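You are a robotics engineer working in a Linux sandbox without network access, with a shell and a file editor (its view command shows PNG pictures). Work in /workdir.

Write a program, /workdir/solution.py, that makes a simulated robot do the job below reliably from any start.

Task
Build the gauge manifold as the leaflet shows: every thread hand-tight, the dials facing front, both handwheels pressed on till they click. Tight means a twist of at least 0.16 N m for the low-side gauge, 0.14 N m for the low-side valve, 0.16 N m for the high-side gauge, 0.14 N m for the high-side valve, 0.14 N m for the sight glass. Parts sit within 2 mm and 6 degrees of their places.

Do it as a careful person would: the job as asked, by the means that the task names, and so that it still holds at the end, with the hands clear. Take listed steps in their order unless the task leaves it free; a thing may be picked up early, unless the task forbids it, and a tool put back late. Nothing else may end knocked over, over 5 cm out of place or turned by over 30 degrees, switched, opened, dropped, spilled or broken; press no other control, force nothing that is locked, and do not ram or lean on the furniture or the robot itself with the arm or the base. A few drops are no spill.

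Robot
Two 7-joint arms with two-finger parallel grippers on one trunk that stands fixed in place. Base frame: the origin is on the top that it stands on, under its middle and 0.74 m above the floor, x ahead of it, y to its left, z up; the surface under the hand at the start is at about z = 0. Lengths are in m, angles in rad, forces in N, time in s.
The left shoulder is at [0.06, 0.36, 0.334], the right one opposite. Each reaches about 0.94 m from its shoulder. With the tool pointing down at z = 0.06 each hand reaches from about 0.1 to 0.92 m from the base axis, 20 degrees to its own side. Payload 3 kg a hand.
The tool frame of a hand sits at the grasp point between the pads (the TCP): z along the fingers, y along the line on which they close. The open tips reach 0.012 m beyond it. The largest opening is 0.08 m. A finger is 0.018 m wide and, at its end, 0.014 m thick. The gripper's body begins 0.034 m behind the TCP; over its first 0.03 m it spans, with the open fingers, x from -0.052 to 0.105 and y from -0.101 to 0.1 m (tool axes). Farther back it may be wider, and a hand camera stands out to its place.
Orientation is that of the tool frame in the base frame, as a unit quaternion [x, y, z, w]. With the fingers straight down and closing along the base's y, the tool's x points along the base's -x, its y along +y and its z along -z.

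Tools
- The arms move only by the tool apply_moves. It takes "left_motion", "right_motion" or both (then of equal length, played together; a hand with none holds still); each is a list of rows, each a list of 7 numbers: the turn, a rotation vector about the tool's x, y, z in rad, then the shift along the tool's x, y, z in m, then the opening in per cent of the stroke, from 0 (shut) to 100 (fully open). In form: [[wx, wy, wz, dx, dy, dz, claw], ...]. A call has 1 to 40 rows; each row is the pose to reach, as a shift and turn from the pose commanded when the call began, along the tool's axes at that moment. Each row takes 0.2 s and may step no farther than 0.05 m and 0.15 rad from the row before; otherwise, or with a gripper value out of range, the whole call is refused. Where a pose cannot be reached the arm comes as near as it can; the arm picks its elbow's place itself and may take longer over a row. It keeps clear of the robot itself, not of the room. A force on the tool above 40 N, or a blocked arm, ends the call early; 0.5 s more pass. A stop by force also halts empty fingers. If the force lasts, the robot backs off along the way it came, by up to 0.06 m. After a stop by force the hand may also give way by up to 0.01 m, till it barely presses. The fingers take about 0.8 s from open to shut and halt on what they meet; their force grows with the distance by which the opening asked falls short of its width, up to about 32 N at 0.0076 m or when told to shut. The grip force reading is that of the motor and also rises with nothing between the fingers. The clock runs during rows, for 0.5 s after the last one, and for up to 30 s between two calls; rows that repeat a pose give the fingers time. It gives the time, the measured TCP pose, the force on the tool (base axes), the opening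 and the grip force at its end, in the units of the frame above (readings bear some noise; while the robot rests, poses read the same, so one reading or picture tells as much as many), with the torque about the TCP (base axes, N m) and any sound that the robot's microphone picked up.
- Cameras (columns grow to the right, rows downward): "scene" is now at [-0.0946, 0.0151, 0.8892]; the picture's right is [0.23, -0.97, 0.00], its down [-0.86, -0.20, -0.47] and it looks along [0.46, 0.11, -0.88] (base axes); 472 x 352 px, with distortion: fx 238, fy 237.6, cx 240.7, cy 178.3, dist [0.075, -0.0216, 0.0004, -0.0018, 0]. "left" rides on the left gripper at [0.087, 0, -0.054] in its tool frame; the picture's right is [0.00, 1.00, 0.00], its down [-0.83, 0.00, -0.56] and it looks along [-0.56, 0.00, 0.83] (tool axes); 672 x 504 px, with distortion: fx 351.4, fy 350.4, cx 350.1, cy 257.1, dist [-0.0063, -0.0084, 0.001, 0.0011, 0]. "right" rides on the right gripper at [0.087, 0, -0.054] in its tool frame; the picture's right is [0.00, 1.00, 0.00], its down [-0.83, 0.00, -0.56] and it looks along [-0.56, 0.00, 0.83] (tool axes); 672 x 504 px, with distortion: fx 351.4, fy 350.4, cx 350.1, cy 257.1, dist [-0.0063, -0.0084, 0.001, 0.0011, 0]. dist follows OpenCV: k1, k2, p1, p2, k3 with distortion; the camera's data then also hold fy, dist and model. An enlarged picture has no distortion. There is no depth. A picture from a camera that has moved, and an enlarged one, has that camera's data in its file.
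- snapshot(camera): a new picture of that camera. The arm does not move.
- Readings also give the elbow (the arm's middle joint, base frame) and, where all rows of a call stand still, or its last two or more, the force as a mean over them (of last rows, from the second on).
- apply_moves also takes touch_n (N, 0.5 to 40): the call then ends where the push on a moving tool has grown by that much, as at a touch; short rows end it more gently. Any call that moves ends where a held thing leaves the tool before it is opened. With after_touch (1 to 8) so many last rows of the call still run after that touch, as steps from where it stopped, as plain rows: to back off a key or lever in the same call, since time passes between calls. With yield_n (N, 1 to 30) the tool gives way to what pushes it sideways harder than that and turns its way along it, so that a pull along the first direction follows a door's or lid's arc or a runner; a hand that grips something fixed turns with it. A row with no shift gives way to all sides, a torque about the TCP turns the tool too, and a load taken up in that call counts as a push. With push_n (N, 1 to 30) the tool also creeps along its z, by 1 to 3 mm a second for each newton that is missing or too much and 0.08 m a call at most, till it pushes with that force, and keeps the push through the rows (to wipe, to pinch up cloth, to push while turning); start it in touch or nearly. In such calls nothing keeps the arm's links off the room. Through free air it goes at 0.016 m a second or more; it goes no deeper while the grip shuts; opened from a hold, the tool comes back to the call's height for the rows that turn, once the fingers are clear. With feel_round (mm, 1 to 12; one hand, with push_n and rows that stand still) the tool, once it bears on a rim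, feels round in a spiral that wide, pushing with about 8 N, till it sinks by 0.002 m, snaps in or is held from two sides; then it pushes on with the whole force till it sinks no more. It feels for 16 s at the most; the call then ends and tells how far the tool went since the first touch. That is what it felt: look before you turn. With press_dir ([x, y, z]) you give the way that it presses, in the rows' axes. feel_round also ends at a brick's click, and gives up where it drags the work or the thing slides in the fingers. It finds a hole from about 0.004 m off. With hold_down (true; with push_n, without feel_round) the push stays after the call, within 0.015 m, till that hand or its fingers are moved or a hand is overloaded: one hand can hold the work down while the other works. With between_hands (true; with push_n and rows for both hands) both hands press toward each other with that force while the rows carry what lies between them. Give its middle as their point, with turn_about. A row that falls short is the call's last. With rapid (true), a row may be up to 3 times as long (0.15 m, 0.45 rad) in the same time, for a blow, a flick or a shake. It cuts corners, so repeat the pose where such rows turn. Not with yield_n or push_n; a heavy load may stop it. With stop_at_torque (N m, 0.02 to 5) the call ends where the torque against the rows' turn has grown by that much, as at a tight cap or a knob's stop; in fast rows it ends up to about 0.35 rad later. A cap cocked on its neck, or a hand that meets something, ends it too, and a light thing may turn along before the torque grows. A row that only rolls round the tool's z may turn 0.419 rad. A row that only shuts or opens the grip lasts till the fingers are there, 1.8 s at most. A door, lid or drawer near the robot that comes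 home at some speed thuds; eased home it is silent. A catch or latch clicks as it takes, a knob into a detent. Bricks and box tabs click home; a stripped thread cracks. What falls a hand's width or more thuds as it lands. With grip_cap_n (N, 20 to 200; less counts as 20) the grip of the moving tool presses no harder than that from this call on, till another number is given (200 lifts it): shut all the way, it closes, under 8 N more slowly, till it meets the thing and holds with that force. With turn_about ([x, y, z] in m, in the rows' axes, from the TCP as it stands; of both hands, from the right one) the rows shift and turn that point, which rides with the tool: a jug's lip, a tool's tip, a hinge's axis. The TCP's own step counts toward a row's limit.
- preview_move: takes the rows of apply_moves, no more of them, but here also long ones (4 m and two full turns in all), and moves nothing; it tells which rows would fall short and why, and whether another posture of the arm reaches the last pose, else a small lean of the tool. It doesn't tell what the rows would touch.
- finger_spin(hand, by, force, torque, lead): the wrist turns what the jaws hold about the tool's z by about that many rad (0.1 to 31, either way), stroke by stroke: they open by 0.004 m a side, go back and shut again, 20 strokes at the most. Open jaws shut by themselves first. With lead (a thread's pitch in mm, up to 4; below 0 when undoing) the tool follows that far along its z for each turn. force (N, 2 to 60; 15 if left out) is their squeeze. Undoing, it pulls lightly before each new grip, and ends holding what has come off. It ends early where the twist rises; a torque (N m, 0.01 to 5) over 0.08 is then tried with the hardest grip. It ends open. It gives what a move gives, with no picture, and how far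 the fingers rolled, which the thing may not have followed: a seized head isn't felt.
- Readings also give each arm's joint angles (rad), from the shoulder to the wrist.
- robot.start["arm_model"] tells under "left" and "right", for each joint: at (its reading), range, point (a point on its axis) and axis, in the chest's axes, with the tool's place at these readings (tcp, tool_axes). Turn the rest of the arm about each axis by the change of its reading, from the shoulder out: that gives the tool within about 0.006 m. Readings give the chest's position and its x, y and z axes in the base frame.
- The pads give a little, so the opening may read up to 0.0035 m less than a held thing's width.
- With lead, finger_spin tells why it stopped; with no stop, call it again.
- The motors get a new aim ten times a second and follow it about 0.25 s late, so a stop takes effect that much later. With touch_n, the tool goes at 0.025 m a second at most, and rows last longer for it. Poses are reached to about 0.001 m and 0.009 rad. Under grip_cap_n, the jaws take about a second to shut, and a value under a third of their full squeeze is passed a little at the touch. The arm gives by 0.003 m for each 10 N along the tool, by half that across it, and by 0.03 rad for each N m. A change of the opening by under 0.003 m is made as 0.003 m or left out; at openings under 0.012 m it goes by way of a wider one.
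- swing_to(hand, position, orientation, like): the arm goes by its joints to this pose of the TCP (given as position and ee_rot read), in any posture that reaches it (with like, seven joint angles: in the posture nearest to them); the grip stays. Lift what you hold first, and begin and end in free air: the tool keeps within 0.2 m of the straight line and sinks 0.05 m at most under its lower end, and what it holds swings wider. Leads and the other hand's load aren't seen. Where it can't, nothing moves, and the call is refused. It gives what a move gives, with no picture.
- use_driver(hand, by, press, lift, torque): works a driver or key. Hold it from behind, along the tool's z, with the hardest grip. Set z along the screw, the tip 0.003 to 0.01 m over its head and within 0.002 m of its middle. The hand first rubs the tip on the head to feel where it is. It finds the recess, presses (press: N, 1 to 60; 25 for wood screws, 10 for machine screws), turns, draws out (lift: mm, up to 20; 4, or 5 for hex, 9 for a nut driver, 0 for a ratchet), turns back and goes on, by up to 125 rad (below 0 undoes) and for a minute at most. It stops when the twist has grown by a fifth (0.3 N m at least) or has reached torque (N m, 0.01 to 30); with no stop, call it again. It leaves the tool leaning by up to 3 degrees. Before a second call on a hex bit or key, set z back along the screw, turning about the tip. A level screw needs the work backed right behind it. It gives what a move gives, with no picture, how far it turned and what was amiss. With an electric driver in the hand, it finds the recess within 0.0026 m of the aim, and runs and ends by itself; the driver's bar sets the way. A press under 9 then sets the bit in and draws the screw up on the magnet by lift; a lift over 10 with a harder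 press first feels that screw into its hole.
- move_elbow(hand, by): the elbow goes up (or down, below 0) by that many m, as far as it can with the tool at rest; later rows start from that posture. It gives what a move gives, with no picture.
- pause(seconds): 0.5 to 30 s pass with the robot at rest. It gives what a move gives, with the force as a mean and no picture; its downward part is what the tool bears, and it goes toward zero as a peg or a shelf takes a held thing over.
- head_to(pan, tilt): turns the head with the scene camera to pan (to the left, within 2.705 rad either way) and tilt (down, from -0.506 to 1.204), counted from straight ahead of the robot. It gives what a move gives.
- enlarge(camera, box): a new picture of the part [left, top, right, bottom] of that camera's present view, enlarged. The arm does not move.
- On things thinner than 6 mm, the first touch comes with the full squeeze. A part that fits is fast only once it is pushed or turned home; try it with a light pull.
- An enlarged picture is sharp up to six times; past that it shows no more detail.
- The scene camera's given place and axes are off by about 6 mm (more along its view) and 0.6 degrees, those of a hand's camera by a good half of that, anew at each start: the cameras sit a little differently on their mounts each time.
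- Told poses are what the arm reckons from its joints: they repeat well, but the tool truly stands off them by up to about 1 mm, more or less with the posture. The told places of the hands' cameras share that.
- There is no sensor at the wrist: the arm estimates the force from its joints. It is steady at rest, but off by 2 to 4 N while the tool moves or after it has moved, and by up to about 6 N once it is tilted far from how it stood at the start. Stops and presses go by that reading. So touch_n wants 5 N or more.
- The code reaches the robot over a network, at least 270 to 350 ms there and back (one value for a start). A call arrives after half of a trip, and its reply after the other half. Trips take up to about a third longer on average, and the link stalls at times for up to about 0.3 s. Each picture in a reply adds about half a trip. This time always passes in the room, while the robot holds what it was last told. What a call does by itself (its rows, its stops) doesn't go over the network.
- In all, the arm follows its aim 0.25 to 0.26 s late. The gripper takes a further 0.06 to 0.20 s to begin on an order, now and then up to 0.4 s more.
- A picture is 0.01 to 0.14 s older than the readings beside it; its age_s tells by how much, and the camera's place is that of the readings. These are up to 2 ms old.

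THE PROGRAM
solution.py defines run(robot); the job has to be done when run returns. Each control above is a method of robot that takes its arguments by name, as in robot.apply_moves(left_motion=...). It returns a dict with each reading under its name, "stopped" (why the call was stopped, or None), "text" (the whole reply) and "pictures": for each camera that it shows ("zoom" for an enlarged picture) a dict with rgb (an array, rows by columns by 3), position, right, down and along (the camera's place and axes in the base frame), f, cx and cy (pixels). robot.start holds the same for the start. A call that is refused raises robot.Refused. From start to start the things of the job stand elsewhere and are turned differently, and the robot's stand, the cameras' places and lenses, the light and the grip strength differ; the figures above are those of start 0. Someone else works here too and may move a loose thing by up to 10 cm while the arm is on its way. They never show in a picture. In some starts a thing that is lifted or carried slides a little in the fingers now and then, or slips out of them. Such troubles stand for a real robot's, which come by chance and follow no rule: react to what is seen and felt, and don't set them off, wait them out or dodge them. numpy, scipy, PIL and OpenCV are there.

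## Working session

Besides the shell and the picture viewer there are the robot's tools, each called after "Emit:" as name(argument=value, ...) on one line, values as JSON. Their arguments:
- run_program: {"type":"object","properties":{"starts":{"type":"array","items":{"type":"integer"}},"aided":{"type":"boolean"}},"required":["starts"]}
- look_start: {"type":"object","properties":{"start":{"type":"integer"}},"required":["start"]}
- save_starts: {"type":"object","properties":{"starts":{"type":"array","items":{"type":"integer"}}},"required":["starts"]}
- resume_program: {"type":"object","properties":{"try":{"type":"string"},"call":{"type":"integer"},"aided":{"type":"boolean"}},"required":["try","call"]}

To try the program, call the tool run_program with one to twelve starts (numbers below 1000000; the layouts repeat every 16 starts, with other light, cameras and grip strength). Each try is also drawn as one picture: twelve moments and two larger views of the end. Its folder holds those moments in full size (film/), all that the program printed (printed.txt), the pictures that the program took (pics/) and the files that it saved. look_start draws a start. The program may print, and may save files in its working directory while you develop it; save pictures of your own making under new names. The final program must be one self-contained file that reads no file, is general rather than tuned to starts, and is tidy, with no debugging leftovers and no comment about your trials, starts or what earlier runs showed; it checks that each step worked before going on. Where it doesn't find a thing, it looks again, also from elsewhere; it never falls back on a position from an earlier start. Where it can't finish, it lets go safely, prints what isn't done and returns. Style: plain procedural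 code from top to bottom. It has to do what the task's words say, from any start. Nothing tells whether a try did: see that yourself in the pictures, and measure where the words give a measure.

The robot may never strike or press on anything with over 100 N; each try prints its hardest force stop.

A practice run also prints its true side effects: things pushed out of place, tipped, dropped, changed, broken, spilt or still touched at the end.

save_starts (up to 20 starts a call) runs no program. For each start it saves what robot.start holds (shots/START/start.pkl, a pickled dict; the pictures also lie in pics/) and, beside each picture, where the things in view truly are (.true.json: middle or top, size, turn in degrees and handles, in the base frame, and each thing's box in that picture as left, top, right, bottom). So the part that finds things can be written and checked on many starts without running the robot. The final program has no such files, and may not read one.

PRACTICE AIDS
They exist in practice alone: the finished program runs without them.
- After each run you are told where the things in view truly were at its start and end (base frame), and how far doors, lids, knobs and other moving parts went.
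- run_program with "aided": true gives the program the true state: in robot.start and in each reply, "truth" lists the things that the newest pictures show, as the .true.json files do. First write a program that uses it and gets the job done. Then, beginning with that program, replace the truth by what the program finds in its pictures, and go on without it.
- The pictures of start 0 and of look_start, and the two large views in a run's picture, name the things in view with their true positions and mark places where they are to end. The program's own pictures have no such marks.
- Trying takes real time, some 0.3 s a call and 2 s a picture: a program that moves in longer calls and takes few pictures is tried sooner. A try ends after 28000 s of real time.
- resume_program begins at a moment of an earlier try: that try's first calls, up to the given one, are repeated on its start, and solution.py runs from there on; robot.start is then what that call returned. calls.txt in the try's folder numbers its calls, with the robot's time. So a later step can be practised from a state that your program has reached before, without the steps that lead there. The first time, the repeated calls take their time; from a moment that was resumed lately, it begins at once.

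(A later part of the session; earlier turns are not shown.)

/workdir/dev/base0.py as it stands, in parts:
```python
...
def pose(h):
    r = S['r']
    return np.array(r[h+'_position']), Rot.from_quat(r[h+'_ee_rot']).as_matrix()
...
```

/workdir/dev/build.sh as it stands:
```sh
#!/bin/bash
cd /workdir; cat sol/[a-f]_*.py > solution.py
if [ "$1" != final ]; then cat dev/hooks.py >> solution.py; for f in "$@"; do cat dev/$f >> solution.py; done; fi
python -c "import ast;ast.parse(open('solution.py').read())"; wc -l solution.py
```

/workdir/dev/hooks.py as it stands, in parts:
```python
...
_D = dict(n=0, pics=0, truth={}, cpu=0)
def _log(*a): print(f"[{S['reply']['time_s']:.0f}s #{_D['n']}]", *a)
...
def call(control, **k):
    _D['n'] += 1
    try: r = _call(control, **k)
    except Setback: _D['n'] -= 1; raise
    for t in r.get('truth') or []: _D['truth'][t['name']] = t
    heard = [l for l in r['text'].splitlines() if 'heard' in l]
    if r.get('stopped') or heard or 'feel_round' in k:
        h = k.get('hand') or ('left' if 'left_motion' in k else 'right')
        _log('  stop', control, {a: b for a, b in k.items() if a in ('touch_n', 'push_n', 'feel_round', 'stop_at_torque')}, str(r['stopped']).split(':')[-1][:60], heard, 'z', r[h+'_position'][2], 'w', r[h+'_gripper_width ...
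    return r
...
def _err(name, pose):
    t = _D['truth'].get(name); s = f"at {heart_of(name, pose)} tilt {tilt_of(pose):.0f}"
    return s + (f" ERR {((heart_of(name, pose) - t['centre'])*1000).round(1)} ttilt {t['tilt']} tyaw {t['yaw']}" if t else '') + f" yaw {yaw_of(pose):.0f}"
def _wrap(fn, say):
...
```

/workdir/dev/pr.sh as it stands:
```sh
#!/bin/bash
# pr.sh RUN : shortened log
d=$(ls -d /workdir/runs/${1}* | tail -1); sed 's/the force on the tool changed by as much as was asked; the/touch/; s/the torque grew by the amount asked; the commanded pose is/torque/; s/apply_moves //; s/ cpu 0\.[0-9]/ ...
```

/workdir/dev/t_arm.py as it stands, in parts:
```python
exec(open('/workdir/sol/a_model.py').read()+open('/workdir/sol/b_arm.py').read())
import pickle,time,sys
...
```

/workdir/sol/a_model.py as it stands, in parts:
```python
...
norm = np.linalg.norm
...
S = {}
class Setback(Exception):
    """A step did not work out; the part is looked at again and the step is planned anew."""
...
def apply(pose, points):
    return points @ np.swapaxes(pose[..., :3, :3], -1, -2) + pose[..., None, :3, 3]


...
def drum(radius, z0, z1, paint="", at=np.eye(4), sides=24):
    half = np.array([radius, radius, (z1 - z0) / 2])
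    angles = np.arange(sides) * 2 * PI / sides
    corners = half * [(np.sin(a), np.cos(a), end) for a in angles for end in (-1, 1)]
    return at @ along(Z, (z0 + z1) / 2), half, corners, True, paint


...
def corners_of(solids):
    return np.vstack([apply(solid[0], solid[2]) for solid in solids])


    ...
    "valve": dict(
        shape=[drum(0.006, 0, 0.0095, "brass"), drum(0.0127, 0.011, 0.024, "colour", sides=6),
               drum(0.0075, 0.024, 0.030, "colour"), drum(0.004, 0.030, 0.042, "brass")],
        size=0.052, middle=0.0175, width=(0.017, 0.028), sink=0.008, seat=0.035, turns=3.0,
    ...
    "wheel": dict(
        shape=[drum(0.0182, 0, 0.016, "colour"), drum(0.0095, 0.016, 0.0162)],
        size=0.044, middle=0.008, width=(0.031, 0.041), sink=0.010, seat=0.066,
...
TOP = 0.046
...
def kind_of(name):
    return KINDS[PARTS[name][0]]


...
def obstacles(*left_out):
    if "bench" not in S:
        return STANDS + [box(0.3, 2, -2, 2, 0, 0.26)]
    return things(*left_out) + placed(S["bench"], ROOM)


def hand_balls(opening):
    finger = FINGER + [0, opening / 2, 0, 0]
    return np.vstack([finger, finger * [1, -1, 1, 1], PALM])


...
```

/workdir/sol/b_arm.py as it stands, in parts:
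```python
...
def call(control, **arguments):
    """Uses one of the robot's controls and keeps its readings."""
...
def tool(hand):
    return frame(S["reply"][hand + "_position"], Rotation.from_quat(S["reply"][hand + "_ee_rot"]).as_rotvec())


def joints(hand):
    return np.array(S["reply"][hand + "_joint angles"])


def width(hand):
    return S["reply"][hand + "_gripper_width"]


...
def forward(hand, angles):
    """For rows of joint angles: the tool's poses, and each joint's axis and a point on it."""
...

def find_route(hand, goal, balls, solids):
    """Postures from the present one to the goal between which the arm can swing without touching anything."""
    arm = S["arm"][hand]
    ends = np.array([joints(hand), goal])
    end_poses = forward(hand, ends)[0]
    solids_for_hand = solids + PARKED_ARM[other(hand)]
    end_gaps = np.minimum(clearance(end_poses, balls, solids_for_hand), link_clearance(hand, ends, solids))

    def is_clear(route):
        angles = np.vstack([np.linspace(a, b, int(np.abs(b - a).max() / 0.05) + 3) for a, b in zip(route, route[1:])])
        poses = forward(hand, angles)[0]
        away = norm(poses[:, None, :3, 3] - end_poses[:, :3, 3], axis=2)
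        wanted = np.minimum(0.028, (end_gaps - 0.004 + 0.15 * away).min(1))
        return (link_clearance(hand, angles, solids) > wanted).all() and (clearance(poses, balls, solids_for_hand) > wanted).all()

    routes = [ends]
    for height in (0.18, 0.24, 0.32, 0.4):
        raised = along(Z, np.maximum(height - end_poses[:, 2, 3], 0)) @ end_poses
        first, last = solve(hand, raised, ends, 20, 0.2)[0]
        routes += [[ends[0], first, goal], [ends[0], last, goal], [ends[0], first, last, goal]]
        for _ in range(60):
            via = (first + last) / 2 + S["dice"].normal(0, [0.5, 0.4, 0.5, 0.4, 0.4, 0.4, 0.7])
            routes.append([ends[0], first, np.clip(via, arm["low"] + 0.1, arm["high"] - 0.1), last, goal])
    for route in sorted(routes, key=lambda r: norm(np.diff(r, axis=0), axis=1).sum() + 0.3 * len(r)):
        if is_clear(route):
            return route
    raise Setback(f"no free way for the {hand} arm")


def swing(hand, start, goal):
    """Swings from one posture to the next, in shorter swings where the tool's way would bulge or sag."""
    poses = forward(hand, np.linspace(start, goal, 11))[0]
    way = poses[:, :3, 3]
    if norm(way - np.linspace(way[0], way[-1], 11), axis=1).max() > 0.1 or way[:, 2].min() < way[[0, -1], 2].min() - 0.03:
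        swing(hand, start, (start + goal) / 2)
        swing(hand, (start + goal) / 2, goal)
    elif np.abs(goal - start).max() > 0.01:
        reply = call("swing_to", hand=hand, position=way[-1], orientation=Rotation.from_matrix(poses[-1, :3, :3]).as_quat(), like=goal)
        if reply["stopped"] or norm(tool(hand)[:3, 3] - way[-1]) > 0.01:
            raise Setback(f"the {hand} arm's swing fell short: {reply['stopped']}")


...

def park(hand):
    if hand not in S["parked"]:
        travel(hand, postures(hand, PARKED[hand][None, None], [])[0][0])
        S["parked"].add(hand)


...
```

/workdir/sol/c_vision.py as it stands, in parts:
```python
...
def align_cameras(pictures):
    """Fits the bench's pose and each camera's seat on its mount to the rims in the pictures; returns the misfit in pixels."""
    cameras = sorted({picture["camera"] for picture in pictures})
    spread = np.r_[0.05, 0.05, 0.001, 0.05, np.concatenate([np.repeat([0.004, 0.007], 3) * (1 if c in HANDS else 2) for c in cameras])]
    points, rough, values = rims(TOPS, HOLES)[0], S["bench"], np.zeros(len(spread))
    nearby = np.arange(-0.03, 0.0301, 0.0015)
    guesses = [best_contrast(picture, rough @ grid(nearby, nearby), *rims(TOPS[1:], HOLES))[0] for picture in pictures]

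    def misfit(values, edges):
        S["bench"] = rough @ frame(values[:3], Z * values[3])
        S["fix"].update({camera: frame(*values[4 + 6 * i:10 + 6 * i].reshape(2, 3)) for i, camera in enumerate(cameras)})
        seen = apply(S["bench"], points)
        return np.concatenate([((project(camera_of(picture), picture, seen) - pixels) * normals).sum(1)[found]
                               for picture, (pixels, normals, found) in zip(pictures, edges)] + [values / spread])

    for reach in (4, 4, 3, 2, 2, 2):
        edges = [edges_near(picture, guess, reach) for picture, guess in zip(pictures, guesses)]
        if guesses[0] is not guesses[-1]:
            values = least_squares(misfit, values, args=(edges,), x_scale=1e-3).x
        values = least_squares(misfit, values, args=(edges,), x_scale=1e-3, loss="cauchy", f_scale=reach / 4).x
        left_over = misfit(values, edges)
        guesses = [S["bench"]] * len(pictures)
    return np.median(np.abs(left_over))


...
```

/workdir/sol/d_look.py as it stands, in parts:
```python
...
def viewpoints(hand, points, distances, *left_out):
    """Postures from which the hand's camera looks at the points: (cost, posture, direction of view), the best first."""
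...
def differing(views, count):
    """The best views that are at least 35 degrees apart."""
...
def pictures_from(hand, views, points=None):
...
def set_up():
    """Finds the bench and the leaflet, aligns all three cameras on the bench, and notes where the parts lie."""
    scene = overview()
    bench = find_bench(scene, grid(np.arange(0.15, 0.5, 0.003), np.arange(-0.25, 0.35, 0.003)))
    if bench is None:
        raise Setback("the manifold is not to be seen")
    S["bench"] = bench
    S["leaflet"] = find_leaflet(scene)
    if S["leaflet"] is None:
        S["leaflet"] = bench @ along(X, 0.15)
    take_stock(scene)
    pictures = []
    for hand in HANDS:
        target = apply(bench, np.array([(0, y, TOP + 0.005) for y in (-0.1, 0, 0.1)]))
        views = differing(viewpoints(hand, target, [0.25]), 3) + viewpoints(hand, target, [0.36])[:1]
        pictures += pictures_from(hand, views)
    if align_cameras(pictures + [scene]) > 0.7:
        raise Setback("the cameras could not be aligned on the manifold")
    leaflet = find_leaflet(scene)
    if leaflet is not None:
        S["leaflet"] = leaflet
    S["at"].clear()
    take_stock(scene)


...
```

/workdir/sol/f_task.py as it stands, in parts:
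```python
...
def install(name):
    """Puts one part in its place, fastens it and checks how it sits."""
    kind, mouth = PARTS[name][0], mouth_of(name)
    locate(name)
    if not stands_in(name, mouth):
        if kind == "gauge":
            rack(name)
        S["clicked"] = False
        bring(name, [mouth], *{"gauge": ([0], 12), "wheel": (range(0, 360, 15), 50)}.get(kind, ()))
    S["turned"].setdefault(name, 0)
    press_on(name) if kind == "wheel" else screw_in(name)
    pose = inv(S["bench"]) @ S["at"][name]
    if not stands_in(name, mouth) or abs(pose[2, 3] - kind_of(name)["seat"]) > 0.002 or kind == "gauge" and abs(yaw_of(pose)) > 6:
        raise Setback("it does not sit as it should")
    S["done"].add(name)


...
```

```bash
cd /workdir && dev/pr.sh 020 200 | head -130 | tail -125; head -5 runs/020_start2/calls.txt
```

```text
[76s #35] take_stock p10 cpu 9.5
[100s #41] look_closely low gauge True p13 scores [0.99 0.97] at [0.4518 0.1936 0.0117] tilt 89 ERR [-0.2 -0.4 -1.3] ttilt 90 tyaw 169.0 yaw -102
[100s #41] plan low gauge left cost 4.3 lean 40/53 across 0.063 open 0.080 gc 1.3 goal [0.4079 0.2655 0.0094]
[117s #49] pick_up low gauge p14 scores [0.99 0.99 0.97] w 0.0627
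[125s #52] glance low gauge p15 0.97 at [0.4068 0.2646 0.0943] tilt 2 ERR [-1.2 -1.4 -0.7] ttilt 1 tyaw -27.0 yaw 60 moved [-0.7 -0.6 -1. ]
[128s #54] lower_into True depth 0.0082 off [ 0.2 -0.5]
[131s #57] glance low gauge p16 0.95 at [0.408  0.2655 0.052 ] tilt 0 ERR [-1.  -0.5 -0. ] ttilt 0 tyaw -27.0 yaw 61 moved [ 0.1 -0.  -2.5]
[137s #65] take_stock p17 cpu 7.4
[158s #71] look_closely high gauge True p20 scores [0.94 0.92] at [ 0.4106 -0.1246  0.0506] tilt 1 ERR [ 0.6  0.4 -1.4] ttilt 0 tyaw -90.0 yaw 0
[164s #79] take_stock p21 cpu 5.0
[183s #85] look_closely sight glass True p24 scores [0.93 0.94] at [ 0.4329 -0.0323  0.0113] tilt 6 ERR [ 0.9 -0.3  0.3] ttilt 0 tyaw 29.0 yaw 1
[183s #85] plan sight glass left cost 0.6 lean 15/20 across 0.028 open 0.043 gc 0.1 goal [0.3549 0.07   0.0404]
[198s #92] pick_up sight glass p25 scores [0.92 0.93 0.94] w 0.0266
[203s #95] glance sight glass p26 0.94 at [0.3548 0.0692 0.0897] tilt 7 ERR [-0.2 -0.8 -1.3] ttilt 6 tyaw -76.0 yaw -104 moved [-0.4 -0.4 -1.7]
[207s #97] lower_into True depth 0.0058 off [-0.1 -0.6]
[210s #100] glance sight glass p27 0.94 at [0.3551 0.0692 0.0492] tilt 2 ERR [ 0.1 -0.8 -1.8] ttilt 0 tyaw -76.0 yaw -104 moved [ 0.1 -0.7 -2.3]
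[210s #100] plan_over sight glass left sweep 180
[292s #135]   stop finger_spin {} the twist at the wrist rose to the torque asked for z 0.0598 w 0.0416 F [-1.1, -1.1, -0.8]
[294s #138] glance sight glass p28 0.94 at [0.3551 0.0699 0.0476] tilt 1 ERR [ 0.1 -0.1 -0.4] ttilt 0 tyaw -72.0 yaw -3 moved [ 0.2 -0.1  0.2]
[294s #138] screw_in sight glass turned 3.43
[294s #138] install sight glass DONE cpu 10.0
[299s #146] take_stock p29 cpu 2.8
[316s #152] look_closely low valve False p32 scores [0.62 0.68] at [ 0.1736  0.0608 -0.0106] tilt 8 ERR [ -6.4 -82.2 -21.6] ttilt 90 tyaw -13.0 yaw 1
[334s #160] look_closely low valve True p35 scores [0.94 0.95] at [0.18   0.1427 0.0114] tilt 88 ERR [-0.  -0.3  0.4] ttilt 90 tyaw -13.0 yaw -14
[334s #160] plan low valve right cost 2.5 lean 38/50 across 0.024 open 0.039 gc 0.1 goal [0.3537 0.188  0.0394]
[347s #167] pick_up low valve p36 scores [0.95 0.94 0.95] w 0.0243
[354s #170] glance low valve p37 0.92 at [0.3522 0.1894 0.1018] tilt 3 ERR [-0.8  1.4  0.8] ttilt 1 tyaw -45.0 yaw 135 moved [-1.   0.9  0.4]
[358s #172]   stop {'touch_n': 6}  touch  z 0.0686 w 0.0243 F [-0.2, -0.9, -1.5]
[362s #173]   stop {'push_n': 8, 'feel_round': 4}  it sank and bears again, or is held from two sides; the com z 0.0611 w 0.0243 F [0.7, -0.5, 1.4]
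[362s #173] lower_into True depth 0.0065 off [-0.4  1.7]
[365s #176] glance low valve p38 0.00 at [0.3537 0.188  0.0584] tilt 0 ERR [-1.3 -0.  -0.6] ttilt 0 tyaw -44.0 yaw 136 moved [0. 0. 0.]
[372s #180] look_closely low valve True p40 scores [0.91 0.92] at [0.3553 0.188  0.0602] tilt 2 ERR [ 0.3 -0.   1.2] ttilt 0 tyaw -44.0 yaw 18
[372s #180] plan_over low valve right sweep 60
[500s #259]   stop finger_spin {} the twist at the wrist rose to the torque asked for z 0.0619 w 0.0342 F [0.3, -1.3, -0.1]
[503s #262] glance low valve p41 0.89 at [0.3541 0.1878 0.0566] tilt 5 ERR [-0.9 -0.2  0.6] ttilt 0 tyaw -39.0 yaw 145 moved [ 0.3 -0.2  1.2]
[503s #262] screw_in low valve turned 3.06
[503s #262] install low valve DONE cpu 7.9
[509s #270] take_stock p42 cpu 1.8
[524s #276] look_closely high valve True p45 scores [0.92 0.9 ] at [0.2522 0.0861 0.0109] tilt 92 ERR [-0.8 -0.9 -0.1] ttilt 90 tyaw -124.0 yaw -123
[524s #276] plan high valve left cost 5.3 lean 32/60 across 0.024 open 0.039 gc 0.1 goal [ 0.3561 -0.048   0.0394]
high valve - it is no longer where it was
[539s #284] look_closely high valve False p48 scores [0. 0.] at [ 0.249   0.0976 -0.0486] tilt 10 ERR [ 14.  -64.4 -59.6] ttilt 90 tyaw -124.0 yaw 34
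[544s #292] take_stock p49 cpu 1.9
[564s #299] look_closely high valve True p52 scores [0.95 0.93] at [0.2345 0.1624 0.0106] tilt 90 ERR [-0.5  0.4 -0.4] ttilt 90 tyaw -124.0 yaw -125
[564s #299] plan high valve right cost 4.3 lean 40/50 across 0.024 open 0.039 gc 0.1 goal [ 0.3561 -0.048   0.0394]
[579s #306] pick_up high valve p53 scores [0.89 0.95 0.93] w 0.0243
[586s #310] glance high valve p54 0.00 at [ 0.3572 -0.0476  0.0994] tilt 0 ERR [ 0.2 -0.6 -0.6] ttilt 0 tyaw 46.0 yaw -134 moved [0. 0. 0.]
high valve - it sits badly in the fingers
[586s #310] plan high valve right cost 2.1 lean 40/40 across 0.0243 open 0.040 gc 0.1 goal [ 0.1707 -0.07    0.0104]
[594s #313] glance high valve p55 0.94 at [ 0.181  -0.0527  0.052 ] tilt 89 ERR [ 0.  -0.7  0. ] ttilt 90 tyaw 23.0 yaw 60 moved [-0.1 -0.2  0.5]
[597s #314]   stop {'touch_n': 6}  touch  z 0.0152 w 0.0243 F [2.0, -1.9, -0.7]
[615s #323] look_closely high valve True p57 scores [0.88 0.94] at [ 0.1815 -0.0516  0.0109] tilt 88 ERR [-0.5 -0.6 -0.1] ttilt 90 tyaw 60.0 yaw 64
[615s #323] plan high valve left cost 3.9 lean 38/50 across 0.024 open 0.039 gc 0.1 goal [ 0.3561 -0.048   0.0394]
[631s #330] pick_up high valve p58 scores [0.88 0.89 0.93] w 0.0243
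high valve - swing_to was refused: it found no way there; nothing moved
[631s #330] plan high valve left cost 1.9 lean 40/40 across 0.0243 open 0.040 gc 0.1 goal [ 0.1707 -0.0336  0.0104]
[635s #332] glance high valve p59 0.94 at [ 0.1813 -0.0515  0.0503] tilt 89 ERR [ 0.3 -0.5  0.3] ttilt 92 tyaw -61.0 yaw -59 moved [-0.3 -0.1  0.1]
[638s #333]   stop {'touch_n': 6}  touch  z 0.0165 w 0.0243 F [-1.8, 2.2, 2.8]
[647s #339] look_closely high valve True p61 scores [0.94 0.94] at [ 0.1802 -0.0521  0.0108] tilt 88 ERR [ 0.2 -1.1 -0.2] ttilt 90 tyaw -60.0 yaw -59
[647s #339] plan high valve left cost 3.6 lean 38/50 across 0.024 open 0.039 gc 0.1 goal [ 0.3561 -0.048   0.0394]
[660s #346] pick_up high valve p62 scores [0.89 0.94 0.94] w 0.0243
[666s #349] glance high valve p63 0.00 at [ 0.3558 -0.0485  0.1001] tilt 0 ERR [ 0.8 -0.5  0.1] ttilt 2 tyaw 45.0 yaw -135 moved [0. 0. 0.]
high valve - it sits badly in the fingers
[666s #349] plan high valve left cost 2.6 lean 40/40 across 0.0243 open 0.040 gc 0.1 goal [0.3387 0.3595 0.0104]
high valve - swing_to was refused: it found no way there; nothing moved
[666s #349] plan high valve left cost 3.8 lean 40/40 across 0.0243 open 0.040 gc 0.1 goal [0.3387 0.3595 0.0104]
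high valve - swing_to was refused: it found no way there; nothing moved
[666s #349] plan high valve left cost 3.6 lean 40/40 across 0.0243 open 0.040 gc 0.1 goal [0.4137 0.3603 0.0104]
[676s #353] glance high valve p64 0.94 at [0.4317 0.371  0.05  ] tilt 89 ERR [-0.3 -0.   0. ] ttilt 92 tyaw 36.0 yaw 30 moved [-0.5 -0.1 -0. ]
[679s #354]   stop {'touch_n': 6}  touch  z 0.0174 w 0.0243 F [0.4, 0.3, -0.1]
[692s #360] look_closely high valve True p66 scores [0.89 0.92] at [0.4317 0.3698 0.0106] tilt 91 ERR [ 0.7 -0.2 -0.4] ttilt 90 tyaw 30.0 yaw 22
[692s #360] plan high valve left cost 5.3 lean 31/60 across 0.024 open 0.039 gc 0.1 goal [ 0.3561 -0.048   0.0394]
[707s #367] pick_up high valve p67 scores [0.92 0.89 0.92] w 0.0243
[715s #371] glance high valve p68 0.96 at [ 0.3572 -0.0483  0.1004] tilt 1 ERR [ 0.2 -0.3  0.4] ttilt 1 tyaw -180.0 yaw 1 moved [-0.7 -0.1  0. ]
[719s #373]   stop {'touch_n': 6}  touch  z 0.0602 w 0.0243 F [-1.3, -1.8, 2.8]
[719s #373] lower_into True depth 0.0052 off [0.1 0.3]
[722s #376] glance high valve p69 0.88 at [ 0.3565 -0.0476  0.0581] tilt 4 ERR [ 1.5  0.4 -0.9] ttilt 0 tyaw -168.0 yaw 10 moved [ 0.4  0.4 -0.3]
[722s #376] plan_over high valve left sweep 60
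[857s #456]   stop finger_spin {} the twist at the wrist rose to the torque asked for z 0.0619 w 0.0342 F [0.8, 1.2, 1.6]
[860s #459] glance high valve p70 0.91 at [ 0.3558 -0.0483  0.0566] tilt 4 ERR [ 0.8 -0.3  0.6] ttilt 0 tyaw -166.0 yaw 16 moved [-0.3 -0.3  1.2]
[860s #459] screw_in high valve turned 3.04
[860s #459] install high valve DONE cpu 2.2
[866s #467] take_stock p71
[884s #473] look_closely low handwheel True p74 scores [0.91 0.9 ] at [0.1742 0.0565 0.0073] tilt 1 ERR [-0.8 -0.5 -0.7] ttilt 0 tyaw 66.0 yaw 6
[884s #473] plan low handwheel right cost 1.2 lean 11/10 across 0.037 open 0.052 gc 0.1 goal [0.3537 0.188  0.0704]
[906s #483] pick_up low handwheel p75 scores [0.92 0.91 0.91] w 0.0378
[909s #486] glance low handwheel p76 0.94 at [0.3532 0.1868 0.1204] tilt 2 ERR [-0.8 -1.2  1.4] ttilt 1 tyaw 106.0 yaw 46 moved [-0.1 -0.5  1.4]
[913s #488]   stop {'touch_n': 6}  touch  z 0.09 w 0.0378 F [0.9, -1.9, 0.7]
[916s #489]   stop {'push_n': 8, 'feel_round': 4}  it sank and bears again, or is held from two sides; the com z 0.083 w 0.0378 F [0.9, -0.6, 2.8]
[916s #489] lower_into True depth 0.0073 off [ 0.9 -0.4]
[920s #492] glance low handwheel p77 0.90 at [0.3546 0.1872 0.0769] tilt 2 ERR [-0.4 -0.8  0.9] ttilt 0 tyaw 106.0 yaw 47 moved [ 0.9 -0.8  2.3]
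[920s #492] plan_over low handwheel right sweep 0
[927s #495]   stop {'touch_n': 6}  touch  z 0.0963 w 0.0 F [0.1, -1.2, 1.4]
[931s #496]   stop {'push_n': 30} None ['heard: snap'] z 0.0951 w 0.0 F [-5.8, -14.6, 31.7]
[932s #498] glance low handwheel p78 0.90 at [0.3545 0.1872 0.0755] tilt 1 ERR [-0.5 -0.8  1.5] ttilt 0 tyaw 106.0 yaw 0 moved [ 0.8 -0.8  2. ]
[932s #498] install low handwheel DONE cpu 3.2
[937s #506] take_stock p79
[950s #512] look_closely high handwheel True p82 scores [0.91 0.92] at [ 0.2607 -0.0042  0.0078] tilt 1 ERR [-0.3 -0.2 -0.2] ttilt 0 tyaw -40.0 yaw -9
[950s #512] plan high handwheel left cost 0.7 lean 11/10 across 0.037 open 0.052 gc 0.1 goal [ 0.3561 -0.048   0.0704]
[967s #519] pick_up high handwheel p83 scores [0.92 0.91 0.91] w 0.0378
[974s #522] glance high handwheel p84 0.91 at [ 0.3555 -0.048   0.1192] tilt 1 ERR [ 0.5 -1.   0.2] ttilt 1 tyaw 90.0 yaw 121 moved [-0.3 -0.2  0.9]
[978s #524]   stop {'touch_n': 6}  touch  z 0.0827 w 0.0378 F [-0.2, -0.3, 3.4]
[978s #524] lower_into True depth 0.0082 off [-0.1 -0.2]
[982s #527] glance high handwheel p85 0.91 at [ 0.3558 -0.0487  0.0776] tilt 1 ERR [ 0.8 -0.7  1.6] ttilt 0 tyaw 91.0 yaw 121 moved [-0.3 -0.7  3.1]
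[982s #527] plan_over high handwheel left sweep 0
[989s #530]   stop {'touch_n': 6}  touch  z 0.0964 w 0.0 F [0.8, 1.3, 3.0]
[993s #531]   stop {'push_n': 30} None ['heard: snap'] z 0.0951 w 0.0 F [-6.3, 10.6, 30.2]
[995s #533] glance high handwheel p86 0.90 at [ 0.3565 -0.0488  0.0755] tilt 1 ERR [ 1.5 -0.8  1.5] ttilt 0 tyaw 91.0 yaw 0 moved [ 0.3 -0.8  2. ]
high handwheel - it does not sit as it should
[1003s #538] look_closely high handwheel True p88 scores [0.89 0.9 ] at [ 0.3553 -0.048   0.0748] tilt 3 ERR [0.3 0.  0.8] ttilt 0 tyaw 91.0 yaw -6
[1003s #538] plan_over high handwheel left sweep 0
[1010s #541]   stop {'touch_n': 6}  touch  z 0.0952 w 0.0 F [0.4, 1.2, 4.2]
[1012s #543] glance high handwheel p89 0.89 at [ 0.3549 -0.048   0.0747] tilt 1 ERR [-0.1  0.   0.7] ttilt 0 tyaw 91.0 yaw -1 moved [-1.2  0.1  1.2]
[1012s #543] install high handwheel DONE
[1012s #543] plan low gauge right cost 0.9 lean 0/0 across 0.026 open 0.044 gc 0.0 goal [0.3544 0.122  0.0394]
[1031s #553] pick_up low gauge p90 scores [0.98 0.94] w 0.0259
[1034s #556] glance low gauge p91 0.97 at [0.3545 0.1224 0.1248] tilt 1 ERR [ 0.5  0.4 -1.2] ttilt 0 tyaw -90.0 yaw 1 moved [-0.  -0.1 -1. ]
[1038s #558]   stop {'touch_n': 6}  touch  z 0.1256 w 0.0259 F [-0.2, -0.7, 2.2]
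[1043s #559]   stop {'push_n': 8, 'feel_round': 4}  it sank and bears again, or is held from two sides; the com z 0.119 w 0.0259 F [-0.5, -0.6, 0.0]
[1043s #559] lower_into True depth 0.0076 off [0.4 2. ]
[1046s #562] glance low gauge p92 0.99 at [0.3544 0.122  0.0848] tilt 0 ERR [-0.6  0.  -0.2] ttilt 0 tyaw -90.0 yaw 2 moved [0.  0.  0.3]
[1046s #562] plan_over low gauge right sweep 180
[1117s #594]   stop {'stop_at_torque': 0.3}  torque  z 0.1161 w 0.0259 F [0.7, -1.8, -0.6]
[1120s #597] glance low gauge p93 0.99 at [0.3544 0.122  0.0817] tilt 0 ERR [-0.6  0.  -0.3] ttilt 0 tyaw -90.0 yaw 2 moved [0.  0.  0.3]
[1120s #597] screw_in low gauge turned 3.01
1 2.7 s swing_to
2 5.5 s swing_to
3 5.8 s enlarge
4 6.2 s enlarge
5 6.7 s enlarge
```

```bash
cd /workdir && python - <<'EOF'
def sub(f,old,new):
    s=open(f).read(); assert s.count(old)==1,(f,old,s.count(old)); open(f,'w').write(s.replace(old,new))
sub('sol/a_model.py','''drum(0.006, 0, 0.0095, "brass"), drum(0.0127, 0.011, 0.024, "colour", sides=6),
               drum(0.0075''','''drum(0.006, 0, 0.0095, "brass"), drum(0.006, 0.0095, 0.011, "colour"), drum(0.0127, 0.011, 0.024, "colour", sides=6),
               drum(0.0075''')
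sub('sol/a_model.py','drum(0.0182, 0, 0.016','drum(0.0184, 0, 0.016')
sub('sol/b_arm.py','def find_route(hand, goal, balls, solids):','def find_route(hand, goal, balls, solids, whim):')
sub('sol/b_arm.py','norm(np.diff(r, axis=0), axis=1).sum() + 0.3 * len(r)):','norm(np.diff(r, axis=0), axis=1).sum() + 0.3 * len(r) + whim * S["dice"].random()):')
s=open('sol/b_arm.py').read()
old=s[s.index('def swing('):s.index('def park(')]
new='''def swing(hand, start, goal, halvings=2):
    """Swings from one posture to the next, in shorter swings where the tool's way would bulge or sag; tells whether it could."""
    poses = forward(hand, np.linspace(start, goal, 11))[0]
    way, middle = poses[:, :3, 3], (start + goal) / 2
    if np.abs(goal - start).max() < 0.01:
        return True
    if norm(way - np.linspace(way[0], way[-1], 11), axis=1).max() > 0.1 or way[:, 2].min() < way[[0, -1], 2].min() - 0.03:
        return swing(hand, start, middle, halvings) and swing(hand, middle, goal, halvings)
    try:
        reply = call("swing_to", hand=hand, position=way[-1], orientation=Rotation.from_matrix(poses[-1, :3, :3]).as_quat(), like=goal)
    except Setback:
        return halvings > 0 and swing(hand, start, middle, halvings - 1) and swing(hand, middle, goal, halvings - 1)
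    if reply["stopped"] or norm(tool(hand)[:3, 3] - way[-1]) > 0.01:
        raise Setback(f"the {hand} arm's swing fell short: {reply['stopped']}")
    return True


def travel(hand, goal):
    """Takes the hand, with what it holds, through free air to a posture."""
    balls, held = hand_balls(width(hand)), S["held"]
    if held:
        points = apply(held["pose"], corners_of(kind_of(held["name"])["shape"])[::5])
        balls = np.vstack([balls, np.c_[points, np.full(len(points), 0.003)]])
    for whim in (0, 5, 10, 20):
        route = find_route(hand, goal, balls, obstacles(), whim)
        S["parked"].discard(hand)
        if all(swing(hand, start, end) for start, end in zip(route, route[1:])):
            return
    raise Setback(f"the {hand} arm found no way to its goal")


'''
open('sol/b_arm.py','w').write(s.replace(old,new))
sub('sol/d_look.py','''        target = apply(bench, np.array([(0, y, TOP + 0.005) for y in (-0.1, 0, 0.1)]))
        views = differing(viewpoints(hand, target, [0.25]), 3) + viewpoints(hand, target, [0.36])[:1]
''','''        views = []
        for y, distance in ((0.12, 0.25), (0, 0.25), (-0.12, 0.25), (0, 0.36)):
            target = apply(bench, np.array([(0, y + side * 0.07, TOP + 0.005) for side in (-1, 0, 1)]))
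            views = differing(views[-2:] + viewpoints(hand, target, [distance]), len(views[-2:]) + 1)
            pictures += pictures_from(hand, views[-1:])
''')
sub('sol/d_look.py','''        pictures += pictures_from(hand, views)
    if align''','''    if align''')
sub('sol/c_vision.py','spread = np.r_[0.05, 0.05, 0.001, 0.05,','spread = np.r_[0.05, 0.05, 0.001, 0.002,')
sub('sol/f_task.py','abs(pose[2, 3] - kind_of(name)["seat"]) > 0.002','abs(pose[2, 3] - kind_of(name)["seat"]) > 0.0025')
sub('dev/hooks.py',"    except Setback: _D['n'] -= 1; raise","""    except Setback as e:
        _D['n'] -= 1; _log('  REFUSED', e, 'from', joints(k['hand']) if 'hand' in k else '', tool(k['hand'])[:3,3] if 'hand' in k else '', 'to', k.get('like'), k.get('position')); raise""")
sub('dev/hooks.py',"else '') + f\" yaw","else '') + f\" yaw")
EOF
dev/build.sh
```

```text
1386 solution.py
```

Emit:
run_program(starts=[0,3], aided=true)

```text
start 0: the program crashed; ended at 333 s after 160 calls; force stops 0; side effects: none; picture: runs/021_start0/film.png
truly, at the start (base frame, m): sight glass middle [0.256, -0.191, 0.011], turned -19.0 degrees; low-side valve middle [0.349, 0.123, 0.011], turned -58.0 degrees; high-side valve middle [0.106, 0.148, 0.011], turned -44.0 degrees; low-side handwheel middle [0.129, 0.219, 0.008], turned -48.0 degrees; high-side handwheel middle [0.145, 0.016, 0.008], turned 65.0 degrees; low-side gauge middle [0.388, 0.4, 0.013], turned 67.0 degrees; high-side gauge middle [0.323, -0.028, 0.013], turned -110.0 degrees; leaflet middle [0.518, 0.118, 0.133], turned -88.0 degrees; blue coupling middle [0.252, -0.312, 0.008], turned -173.0 degrees; green coupling middle [0.207, -0.227, 0.008], turned -173.0 degrees; hose chart middle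 [0.539, -0.5, 0.133], turned -90.0 degrees
truly, at the end (base frame, m): sight glass middle [0.256, -0.191, 0.011], turned -19.0 degrees; low-side valve middle [0.349, 0.123, 0.011], turned -58.0 degrees; high-side valve middle [0.106, 0.148, 0.011], turned -44.0 degrees; low-side handwheel middle [0.129, 0.219, 0.008], turned -48.0 degrees; high-side handwheel middle [0.145, 0.016, 0.008], turned 65.0 degrees; low-side gauge middle [0.31, 0.315, 0.052], turned -30.0 degrees; high-side gauge middle [0.383, 0.599, 0.013], turned -23.0 degrees
9] ttilt 90 tyaw -75.0 yaw 144 moved [ -0.2  -0.7 -16.5] cpu 0.1
[294s #141] look_closely high-side gauge True p33 scores [0.86 0.89] at [ 0.3621 -0.0301  0.0151] tilt 91 ERR [-0.9 -0.1  2.1] ttilt 90 tyaw -75.0 yaw 18 cpu 1.2
[294s #141] plan high-side gauge None cpu 0.1
[294s #141] plan high-side gauge left cost 1.1 lean 3/0 across 0.063 open 0.080 gc 0.4 goal [0.3413 0.5764 0.0164] cpu 0.5
[294s #141] plan high-side gauge left cost 6.7 lean 30/66 across 0.063 open 0.080 gc 1.1 goal [ 0.3092 -0.0754  0.0134] cpu 0.2
[309s #148] pick_up high-side gauge p34 scores [0.86 0.86 0.88] w 0.0629 cpu 0.2
high-side gauge - no free way for the left arm
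[309s #148] plan high-side gauge left cost 1.3 lean 0/0 across 0.0629 open 0.079 gc 0.4 goal [0.3413 0.5764 0.0164] cpu 0.1
high-side gauge - no free way for the left arm
[309s #148] plan high-side gauge left cost 1.7 lean 0/0 across 0.0629 open 0.079 gc 0.4 goal [0.3582 0.5596 0.0164] cpu 0.1
[319s #153] glance high-side gauge p35 0.74 at [0.3808 0.5993 0.0549] tilt 89 ERR [-2.2  0.3  2.9] ttilt 89 tyaw -22.0 yaw 61 moved [ 0.4  0.  -1.3] cpu 0.1
[322s #154]   stop apply_moves {'touch_n': 6}  the force on the tool changed by as much as was asked; the  [] z 0.0242 w 0.0619 F [0.4, -0.9, 0.0]
[332s #160] look_closely high-side gauge True p37 scores [0.84 0.89] at [0.3829 0.5984 0.0167] tilt 91 ERR [-0.1 -0.6  3.7] ttilt 90 tyaw -23.0 yaw 66 cpu 1.0
[332s #160] plan high-side gauge None cpu 0.0
[332s #160] plan high-side gauge left cost 2.3 lean 2/0 across 0.063 open 0.080 gc 0.4 goal [0.3582 0.5596 0.0164] cpu 0.3
[332s #160] plan high-side gauge None cpu 0.0
Traceback (most recent call last):
  File "solution.py", line 1330, in run
    persist(rack, name, tries=3)
    ~~~~~~~^^^^^^^^^^^^^^^^^^^^^
  File "solution.py", line 1308, in persist
    step(*names)
    ~~~~^^^^^^^^
  File "solution.py", line 1263, in rack
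    bring(name, [S["bench"] @ frame(mouth) for mouth in GAUGE_RACKS])
    ~~~~~^^^^^^^^^^^^^^^^^^^^^^^^^^^^^^^^^^^^^^^^^^^^^^^^^^^^^^^^^^^^
  File "solution.py", line 1188, in bring
    make_way(name, places)
    ~~~~~~~~^^^^^^^^^^^^^^
  File "solution.py", line 1162, in make_way
    spots["costs"][alike] = np.inf
    ~~~~~~~~~~~~~~^^^^^^^
OverflowError: cannot convert float infinity to integer

start 3: the program ran to its end; ended at 750 s after 367 calls; force stops 0; side effects: mf low wheel is still touched; picture: runs/021_start3/film.png
truly, at the start (base frame, m): sight glass middle [0.49, -0.138, 0.011], turned -42.0 degrees; low-side valve middle [0.448, 0.062, 0.011], turned -89.0 degrees; high-side valve middle [0.464, -0.018, 0.011], turned 168.0 degrees; low-side handwheel middle [0.193, 0.174, 0.008], turned -111.0 degrees; high-side handwheel middle [0.234, 0.102, 0.008], turned 88.0 degrees; low-side gauge middle [0.41, 0.315, 0.052], turned -90.0 degrees; high-side gauge middle [0.435, -0.002, 0.026], turned -28.0 degrees; leaflet middle [0.616, 0.132, 0.133], turned -90.0 degrees; hose chart middle [0.639, -0.5, 0.133], turned -90.0 degrees; blue coupling middle [0.352, -0.312, 0.008], turned -173.0 degrees; green coupling middle [0.307, -0.227, 0.008], turned -173.0 degrees; red coupling middle [0.262, -0.292, 0.008], turned -173.0 degrees
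truly, at the end (base frame, m): sight glass middle [0.355, 0.12, 0.048], turned -141.0 degrees; low-side valve middle [0.355, 0.238, 0.056], turned -40.0 degrees; high-side valve middle [0.355, 0.002, 0.056], turned 25.0 degrees; low-side handwheel middle [0.3, -0.381, 0.674], turned 2.0 degrees; high-side handwheel middle [0.234, 0.102, 0.008], turned 88.0 degrees; low-side gauge middle [0.41, 0.315, 0.052], turned -90.0 degrees; high-side gauge middle [0.438, 0.464, 0.013], turned -91.0 degrees
0 cpu 0.3
[713s #351]   stop finger_spin {} the twist at the wrist rose to the torque asked for [] z 0.0601 w 0.0344 F [-0.6, -1.1, 0.1]
[716s #354] glance high-side valve p52 0.85 at [0.3551 0.002  0.0563] tilt 5 ERR [ 0.1 -0.   0.3] ttilt 0 tyaw 25.0 yaw -41 moved [0.4 0.7 1.6] cpu 0.1
[716s #354] screw_in high-side valve turned 3.10 cpu 0.5
[716s #354] install high-side valve DONE cpu 2.0
[723s #358] look_closely low-side handwheel True p54 scores [0.92 0.91] at [0.1924 0.1733 0.0067] tilt 0 ERR [-0.6 -0.7 -1.3] ttilt 0 tyaw -111.0 yaw 7 cpu 0.5
[723s #358] plan low-side handwheel right cost 0.4 lean 0/0 across 0.037 open 0.052 gc 0.1 goal [0.3547 0.2373 0.0697] cpu 0.3
[736s #365] pick_up low-side handwheel p55 scores [0.92 0.92 0.91] w 0.0376 cpu 0.1
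low-side handwheel - no free way for the right arm
[736s #365] plan low-side handwheel right cost 0.9 lean 0/0 across 0.0376 open 0.054 gc 0.1 goal [ 0.2247  0.2092 -0.0013] cpu 0.1
low-side handwheel - no free way for the right arm
[736s #365] plan low-side handwheel right cost 0.8 lean 0/0 across 0.0376 open 0.054 gc 0.1 goal [ 0.2247  0.2092 -0.0013] cpu 0.1
low-side handwheel - no free way for the right arm
[736s #365] plan low-side handwheel right cost 2.6 lean 0/0 across 0.0376 open 0.054 gc 0.1 goal [ 0.2247  0.2092 -0.0013] cpu 0.1
low-side handwheel - no free way for the right arm
[736s #365] plan low-side handwheel right cost 1.7 lean 0/0 across 0.0376 open 0.054 gc 0.1 goal [ 0.2247  0.2092 -0.0013] cpu 0.1
low-side handwheel - no free way for the right arm
[736s #365] plan low-side handwheel right cost 2.8 lean 0/0 across 0.0376 open 0.054 gc 0.1 goal [ 0.2247  0.2092 -0.0013] cpu 0.1
low-side handwheel - no free way for the right arm
[736s #365] plan low-side handwheel right cost 4.5 lean 0/0 across 0.0376 open 0.054 gc 0.1 goal [ 0.2247  0.2092 -0.0013] cpu 0.1
low-side handwheel - no free way for the right arm
[736s #365] plan low-side handwheel right cost 4.5 lean 0/0 across 0.0376 open 0.054 gc 0.1 goal [ 0.2247  0.2092 -0.0013] cpu 0.1
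low-side handwheel - no free way for the right arm
[736s #365] plan low-side handwheel right cost 0.3 lean 0/0 across 0.0376 open 0.054 gc 0.1 goal [ 0.2247  0.2092 -0.0013] cpu 0.1
- no free way for the right arm
[736s #365] plan low-side handwheel right cost 0.9 lean 0/0 across 0.0376 open 0.054 gc 0.1 goal [ 0.2247  0.2092 -0.0013] cpu 0.1
- no free way for the right arm
Not done: low-side handwheel, high-side handwheel, low-side gauge, high-side gauge
```

```bash
cd /workdir; dev/pr.sh 021_start0 200 | head -70
```

```text
[6s #8] find_leaflet [0.407 0.113 0.   ] 1.0
[6s #8] take_stock p1
      low gauge at [0.3717 0.3973 0.0131] tilt 90 ERR [-16.3  -2.7   0.1] ttilt 90 tyaw 67.0 yaw 156
      high gauge at [ 0.3045 -0.0261  0.0132] tilt 90 ERR [-18.5   1.9   0.2] ttilt 90 tyaw -110.0 yaw -19
      low handwheel at [0.1152 0.2203 0.0083] tilt 1 ERR [-13.8   1.3   0.3] ttilt 0 tyaw -48.0 yaw -3
      high handwheel at [0.1288 0.0183 0.0083] tilt 1 ERR [-16.2   2.3   0.3] ttilt 0 tyaw 65.0 yaw 6
      low valve at [0.3314 0.1227 0.0109] tilt 90 ERR [-17.6  -0.3  -0.1] ttilt 90 tyaw -58.0 yaw -59
      high valve at [0.0916 0.1487 0.011 ] tilt 90 ERR [-14.4   0.7  -0. ] ttilt 90 tyaw -44.0 yaw -43
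      sight glass at [ 0.2381 -0.1877  0.0106] tilt 1 ERR [-17.9   3.3  -0.4] ttilt 0 tyaw -19.0 yaw 0 cpu 3.4
[53s #26] align_cameras misfit 0.27 bench [0.2548 0.1198 0.0034] yaw -0.16 scene [ -3.4 -12.6  -5.4   4.3   8.1  -5.5] right [-4.   2.8 -0.9 -2.6 -3.5  6.8] left [  1.6   1.7 -10.4  -3.5  -0.8   0.7]
[53s #26] find_leaflet [0.4218 0.1133 0.0034] 1.8
[53s #26] take_stock p1
      low gauge at [0.3883 0.3986 0.0165] tilt 90 ERR [ 0.3 -1.4  3.5] ttilt 90 tyaw 67.0 yaw 156
      high gauge at [ 0.3225 -0.0281  0.0166] tilt 90 ERR [-0.5 -0.1  3.6] ttilt 90 tyaw -110.0 yaw -19
      low handwheel at [0.1298 0.2198 0.0119] tilt 1 ERR [0.8 0.8 3.9] ttilt 0 tyaw -48.0 yaw -3
      high handwheel at [0.1443 0.0163 0.0118] tilt 1 ERR [-0.7  0.3  3.8] ttilt 0 tyaw 65.0 yaw -3
      low valve at [0.3489 0.122  0.0143] tilt 90 ERR [-0.1 -1.   3.3] ttilt 90 tyaw -58.0 yaw -58
      high valve at [0.1063 0.1478 0.0144] tilt 91 ERR [ 0.3 -0.2  3.4] ttilt 90 tyaw -44.0 yaw -43
      sight glass at [ 0.2558 -0.1922  0.014 ] tilt 1 ERR [-0.2 -1.2  3. ] ttilt 0 tyaw -19.0 yaw -2 cpu 3.3
[66s #30] look_closely low gauge True p10 scores [0.98 0.98] at [0.3873 0.3992 0.0163] tilt 90 ERR [-0.7 -0.8  3.3] ttilt 90 tyaw 67.0 yaw 152 cpu 1.0
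[66s #30] plan low gauge None
[66s #30] plan low gauge left cost 4.6 lean 12/10 across 0.063 open 0.080 gc 0.4 goal [0.3352 0.5994 0.0166]
[66s #30] plan low gauge left cost 4.0 lean 30/60 across 0.063 open 0.080 gc 0.4 goal [0.3103 0.3146 0.0134]
[91s #42] pick_up low gauge p11 scores [0.96 0.98 0.96] w 0.0634
[93s #44] glance low gauge p12 0.95 at [0.3816 0.6002 0.0564] tilt 91 ERR [-0.4  0.2  2.4] ttilt 89 tyaw 90.0 yaw -180 moved [ 0.9  0.3 -0.2]
[96s #45]   stop {'touch_n': 6}  touch  z 0.0253 w 0.0634 F [0.7, 0.5, -1.7]
[106s #51] look_closely low gauge True p14 scores [0.98 0.98] at [0.3819 0.5992 0.0161] tilt 91 ERR [-0.1  0.2  3.1] ttilt 90 tyaw 87.0 yaw 175 cpu 1.1
[106s #51] plan low gauge left cost 3.3 lean 20/71 across 0.063 open 0.080 gc 0.8 goal [0.3103 0.3146 0.0134]
[120s #58] pick_up low gauge p15 scores [0.98 0.98 0.98] w 0.0624
[126s #62] glance low gauge p16 0.98 at [0.3099 0.3145 0.0994] tilt 0 ERR [ 1.9  1.5 -0.6] ttilt 1 tyaw -44.0 yaw 45 moved [-0.4 -0.1  0.4]
[130s #64]   stop {'touch_n': 6}  touch  z 0.0782 w 0.0624 F [-0.6, 1.8, 1.1]
[130s #64] lower_into True depth 0.0036 off [ 0.5 -0.4]
[134s #67] glance low gauge p17 0.68 at [0.3122 0.3163 0.0288] tilt 27 ERR [-11.8 -13.7 -22.2] ttilt 30 tyaw -40.0 yaw 21 moved [  1.9   1.7 -29.6]
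[150s #75] look_closely low gauge True p19 scores [0.9  0.91] at [0.3244 0.3297 0.0537] tilt 28 ERR [ 0.4 -0.3  2.7] ttilt 30 tyaw -40.0 yaw 50 cpu 1.2
[150s #75] plan low gauge right cost 1.5 lean 8/20 across 0.063 open 0.080 gc 0.4 goal [0.3103 0.3146 0.0134]
[165s #82] pick_up low gauge p20 scores [0.89 0.9  0.9 ] w 0.0619
[167s #84] glance low gauge p21 0.80 at [0.3113 0.3162 0.0991] tilt 0 ERR [-0.7  0.2  2.1] ttilt 3 tyaw -30.0 yaw 60 moved [ 0.8  1.2 -1.3]
[171s #86] lower_into True depth 0.0084 off [-0.8  0.6]
[174s #89] glance low gauge p22 0.90 at [0.3102 0.3148 0.0533] tilt 2 ERR [ 0.2 -0.2  1.3] ttilt 0 tyaw -30.0 yaw 60 moved [-0.1  0.1 -5.1]
[181s #93] look_closely high gauge True p24 scores [0.98 0.97] at [ 0.3235 -0.0281  0.0174] tilt 92 ERR [ 0.5 -0.1  4.4] ttilt 90 tyaw -110.0 yaw -22 cpu 1.1
[181s #93] plan high gauge None
[181s #93] plan high gauge left cost 4.5 lean 12/10 across 0.063 open 0.080 gc 1.4 goal [0.3812 0.6454 0.0166]
[181s #93] plan high gauge left cost 3.4 lean 40/50 across 0.063 open 0.080 gc 0.4 goal [ 0.3092 -0.0754  0.0134]
[204s #103] pick_up high gauge p25 scores [0.97 0.98 0.97] w 0.0627
[214s #108] glance high gauge p26 0.97 at [0.3813 0.5997 0.0542] tilt 90 ERR [-0.7  0.7  2.2] ttilt 90 tyaw -4.0 yaw 89 moved [-0.4 -0.2 -1.9]
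[227s #115] look_closely high gauge True p28 scores [0.98 0.98] at [0.3816 0.5989 0.0164] tilt 91 ERR [-0.4 -0.1  3.4] ttilt 90 tyaw -4.0 yaw 87 cpu 1.0
[227s #115] plan high gauge left cost 3.3 lean 41/50 across 0.063 open 0.080 gc 0.4 goal [ 0.3092 -0.0754  0.0134]
[244s #122] pick_up high gauge p29 scores [0.96 0.97 0.97] w 0.0627
[257s #129] glance high gauge p30 0.98 at [ 0.3085 -0.0762  0.0985] tilt 3 ERR [1.5 0.8 1.5] ttilt 5 tyaw -31.0 yaw 60 moved [-0.6 -1.1 -1.4]
[261s #131]   stop {'touch_n': 6}  touch  z 0.0825 w 0.0624 F [-1.0, -1.0, -0.4]
[278s #132]   stop {'push_n': 8, 'feel_round': 4} None z 0.0801 w 0.0619 F [-0.2, -0.7, 5.4]
[278s #132] lower_into True depth 0.0050 off [3.4 0.2]
[282s #135] glance high gauge p31 0.09 at [ 0.309  -0.076   0.0419] tilt 3 ERR [-54.  -46.   28.9] ttilt 90 tyaw -75.0 yaw 144 moved [ -0.2  -0.7 -16.5]
[294s #141] look_closely high gauge True p33 scores [0.86 0.89] at [ 0.3621 -0.0301  0.0151] tilt 91 ERR [-0.9 -0.1  2.1] ttilt 90 tyaw -75.0 yaw 18 cpu 1.2
[294s #141] plan high gauge None
[294s #141] plan high gauge left cost 1.1 lean 3/0 across 0.063 open 0.080 gc 0.4 goal [0.3413 0.5764 0.0164]
[294s #141] plan high gauge left cost 6.7 lean 30/66 across 0.063 open 0.080 gc 1.1 goal [ 0.3092 -0.0754  0.0134]
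[309s #148] pick_up high gauge p34 scores [0.86 0.86 0.88] w 0.0629
high gauge - no free way for the left arm
[309s #148] plan high gauge left cost 1.3 lean 0/0 across 0.0629 open 0.079 gc 0.4 goal [0.3413 0.5764 0.0164]
high gauge - no free way for the left arm
[309s #148] plan high gauge left cost 1.7 lean 0/0 across 0.0629 open 0.079 gc 0.4 goal [0.3582 0.5596 0.0164]
[319s #153] glance high gauge p35 0.74 at [0.3808 0.5993 0.0549] tilt 89 ERR [-2.2  0.3  2.9] ttilt 89 tyaw -22.0 yaw 61 moved [ 0.4  0.  -1.3]
[322s #154]   stop {'touch_n': 6}  touch  z 0.0242 w 0.0619 F [0.4, -0.9, 0.0]
[332s #160] look_closely high gauge True p37 scores [0.84 0.89] at [0.3829 0.5984 0.0167] tilt 91 ERR [-0.1 -0.6  3.7] ttilt 90 tyaw -23.0 yaw 66 cpu 1.0
[332s #160] plan high gauge None
[332s #160] plan high gauge left cost 2.3 lean 2/0 across 0.063 open 0.080 gc 0.4 goal [0.3582 0.5596 0.0164]
[332s #160] plan high gauge None
Traceback (most recent call last):
```

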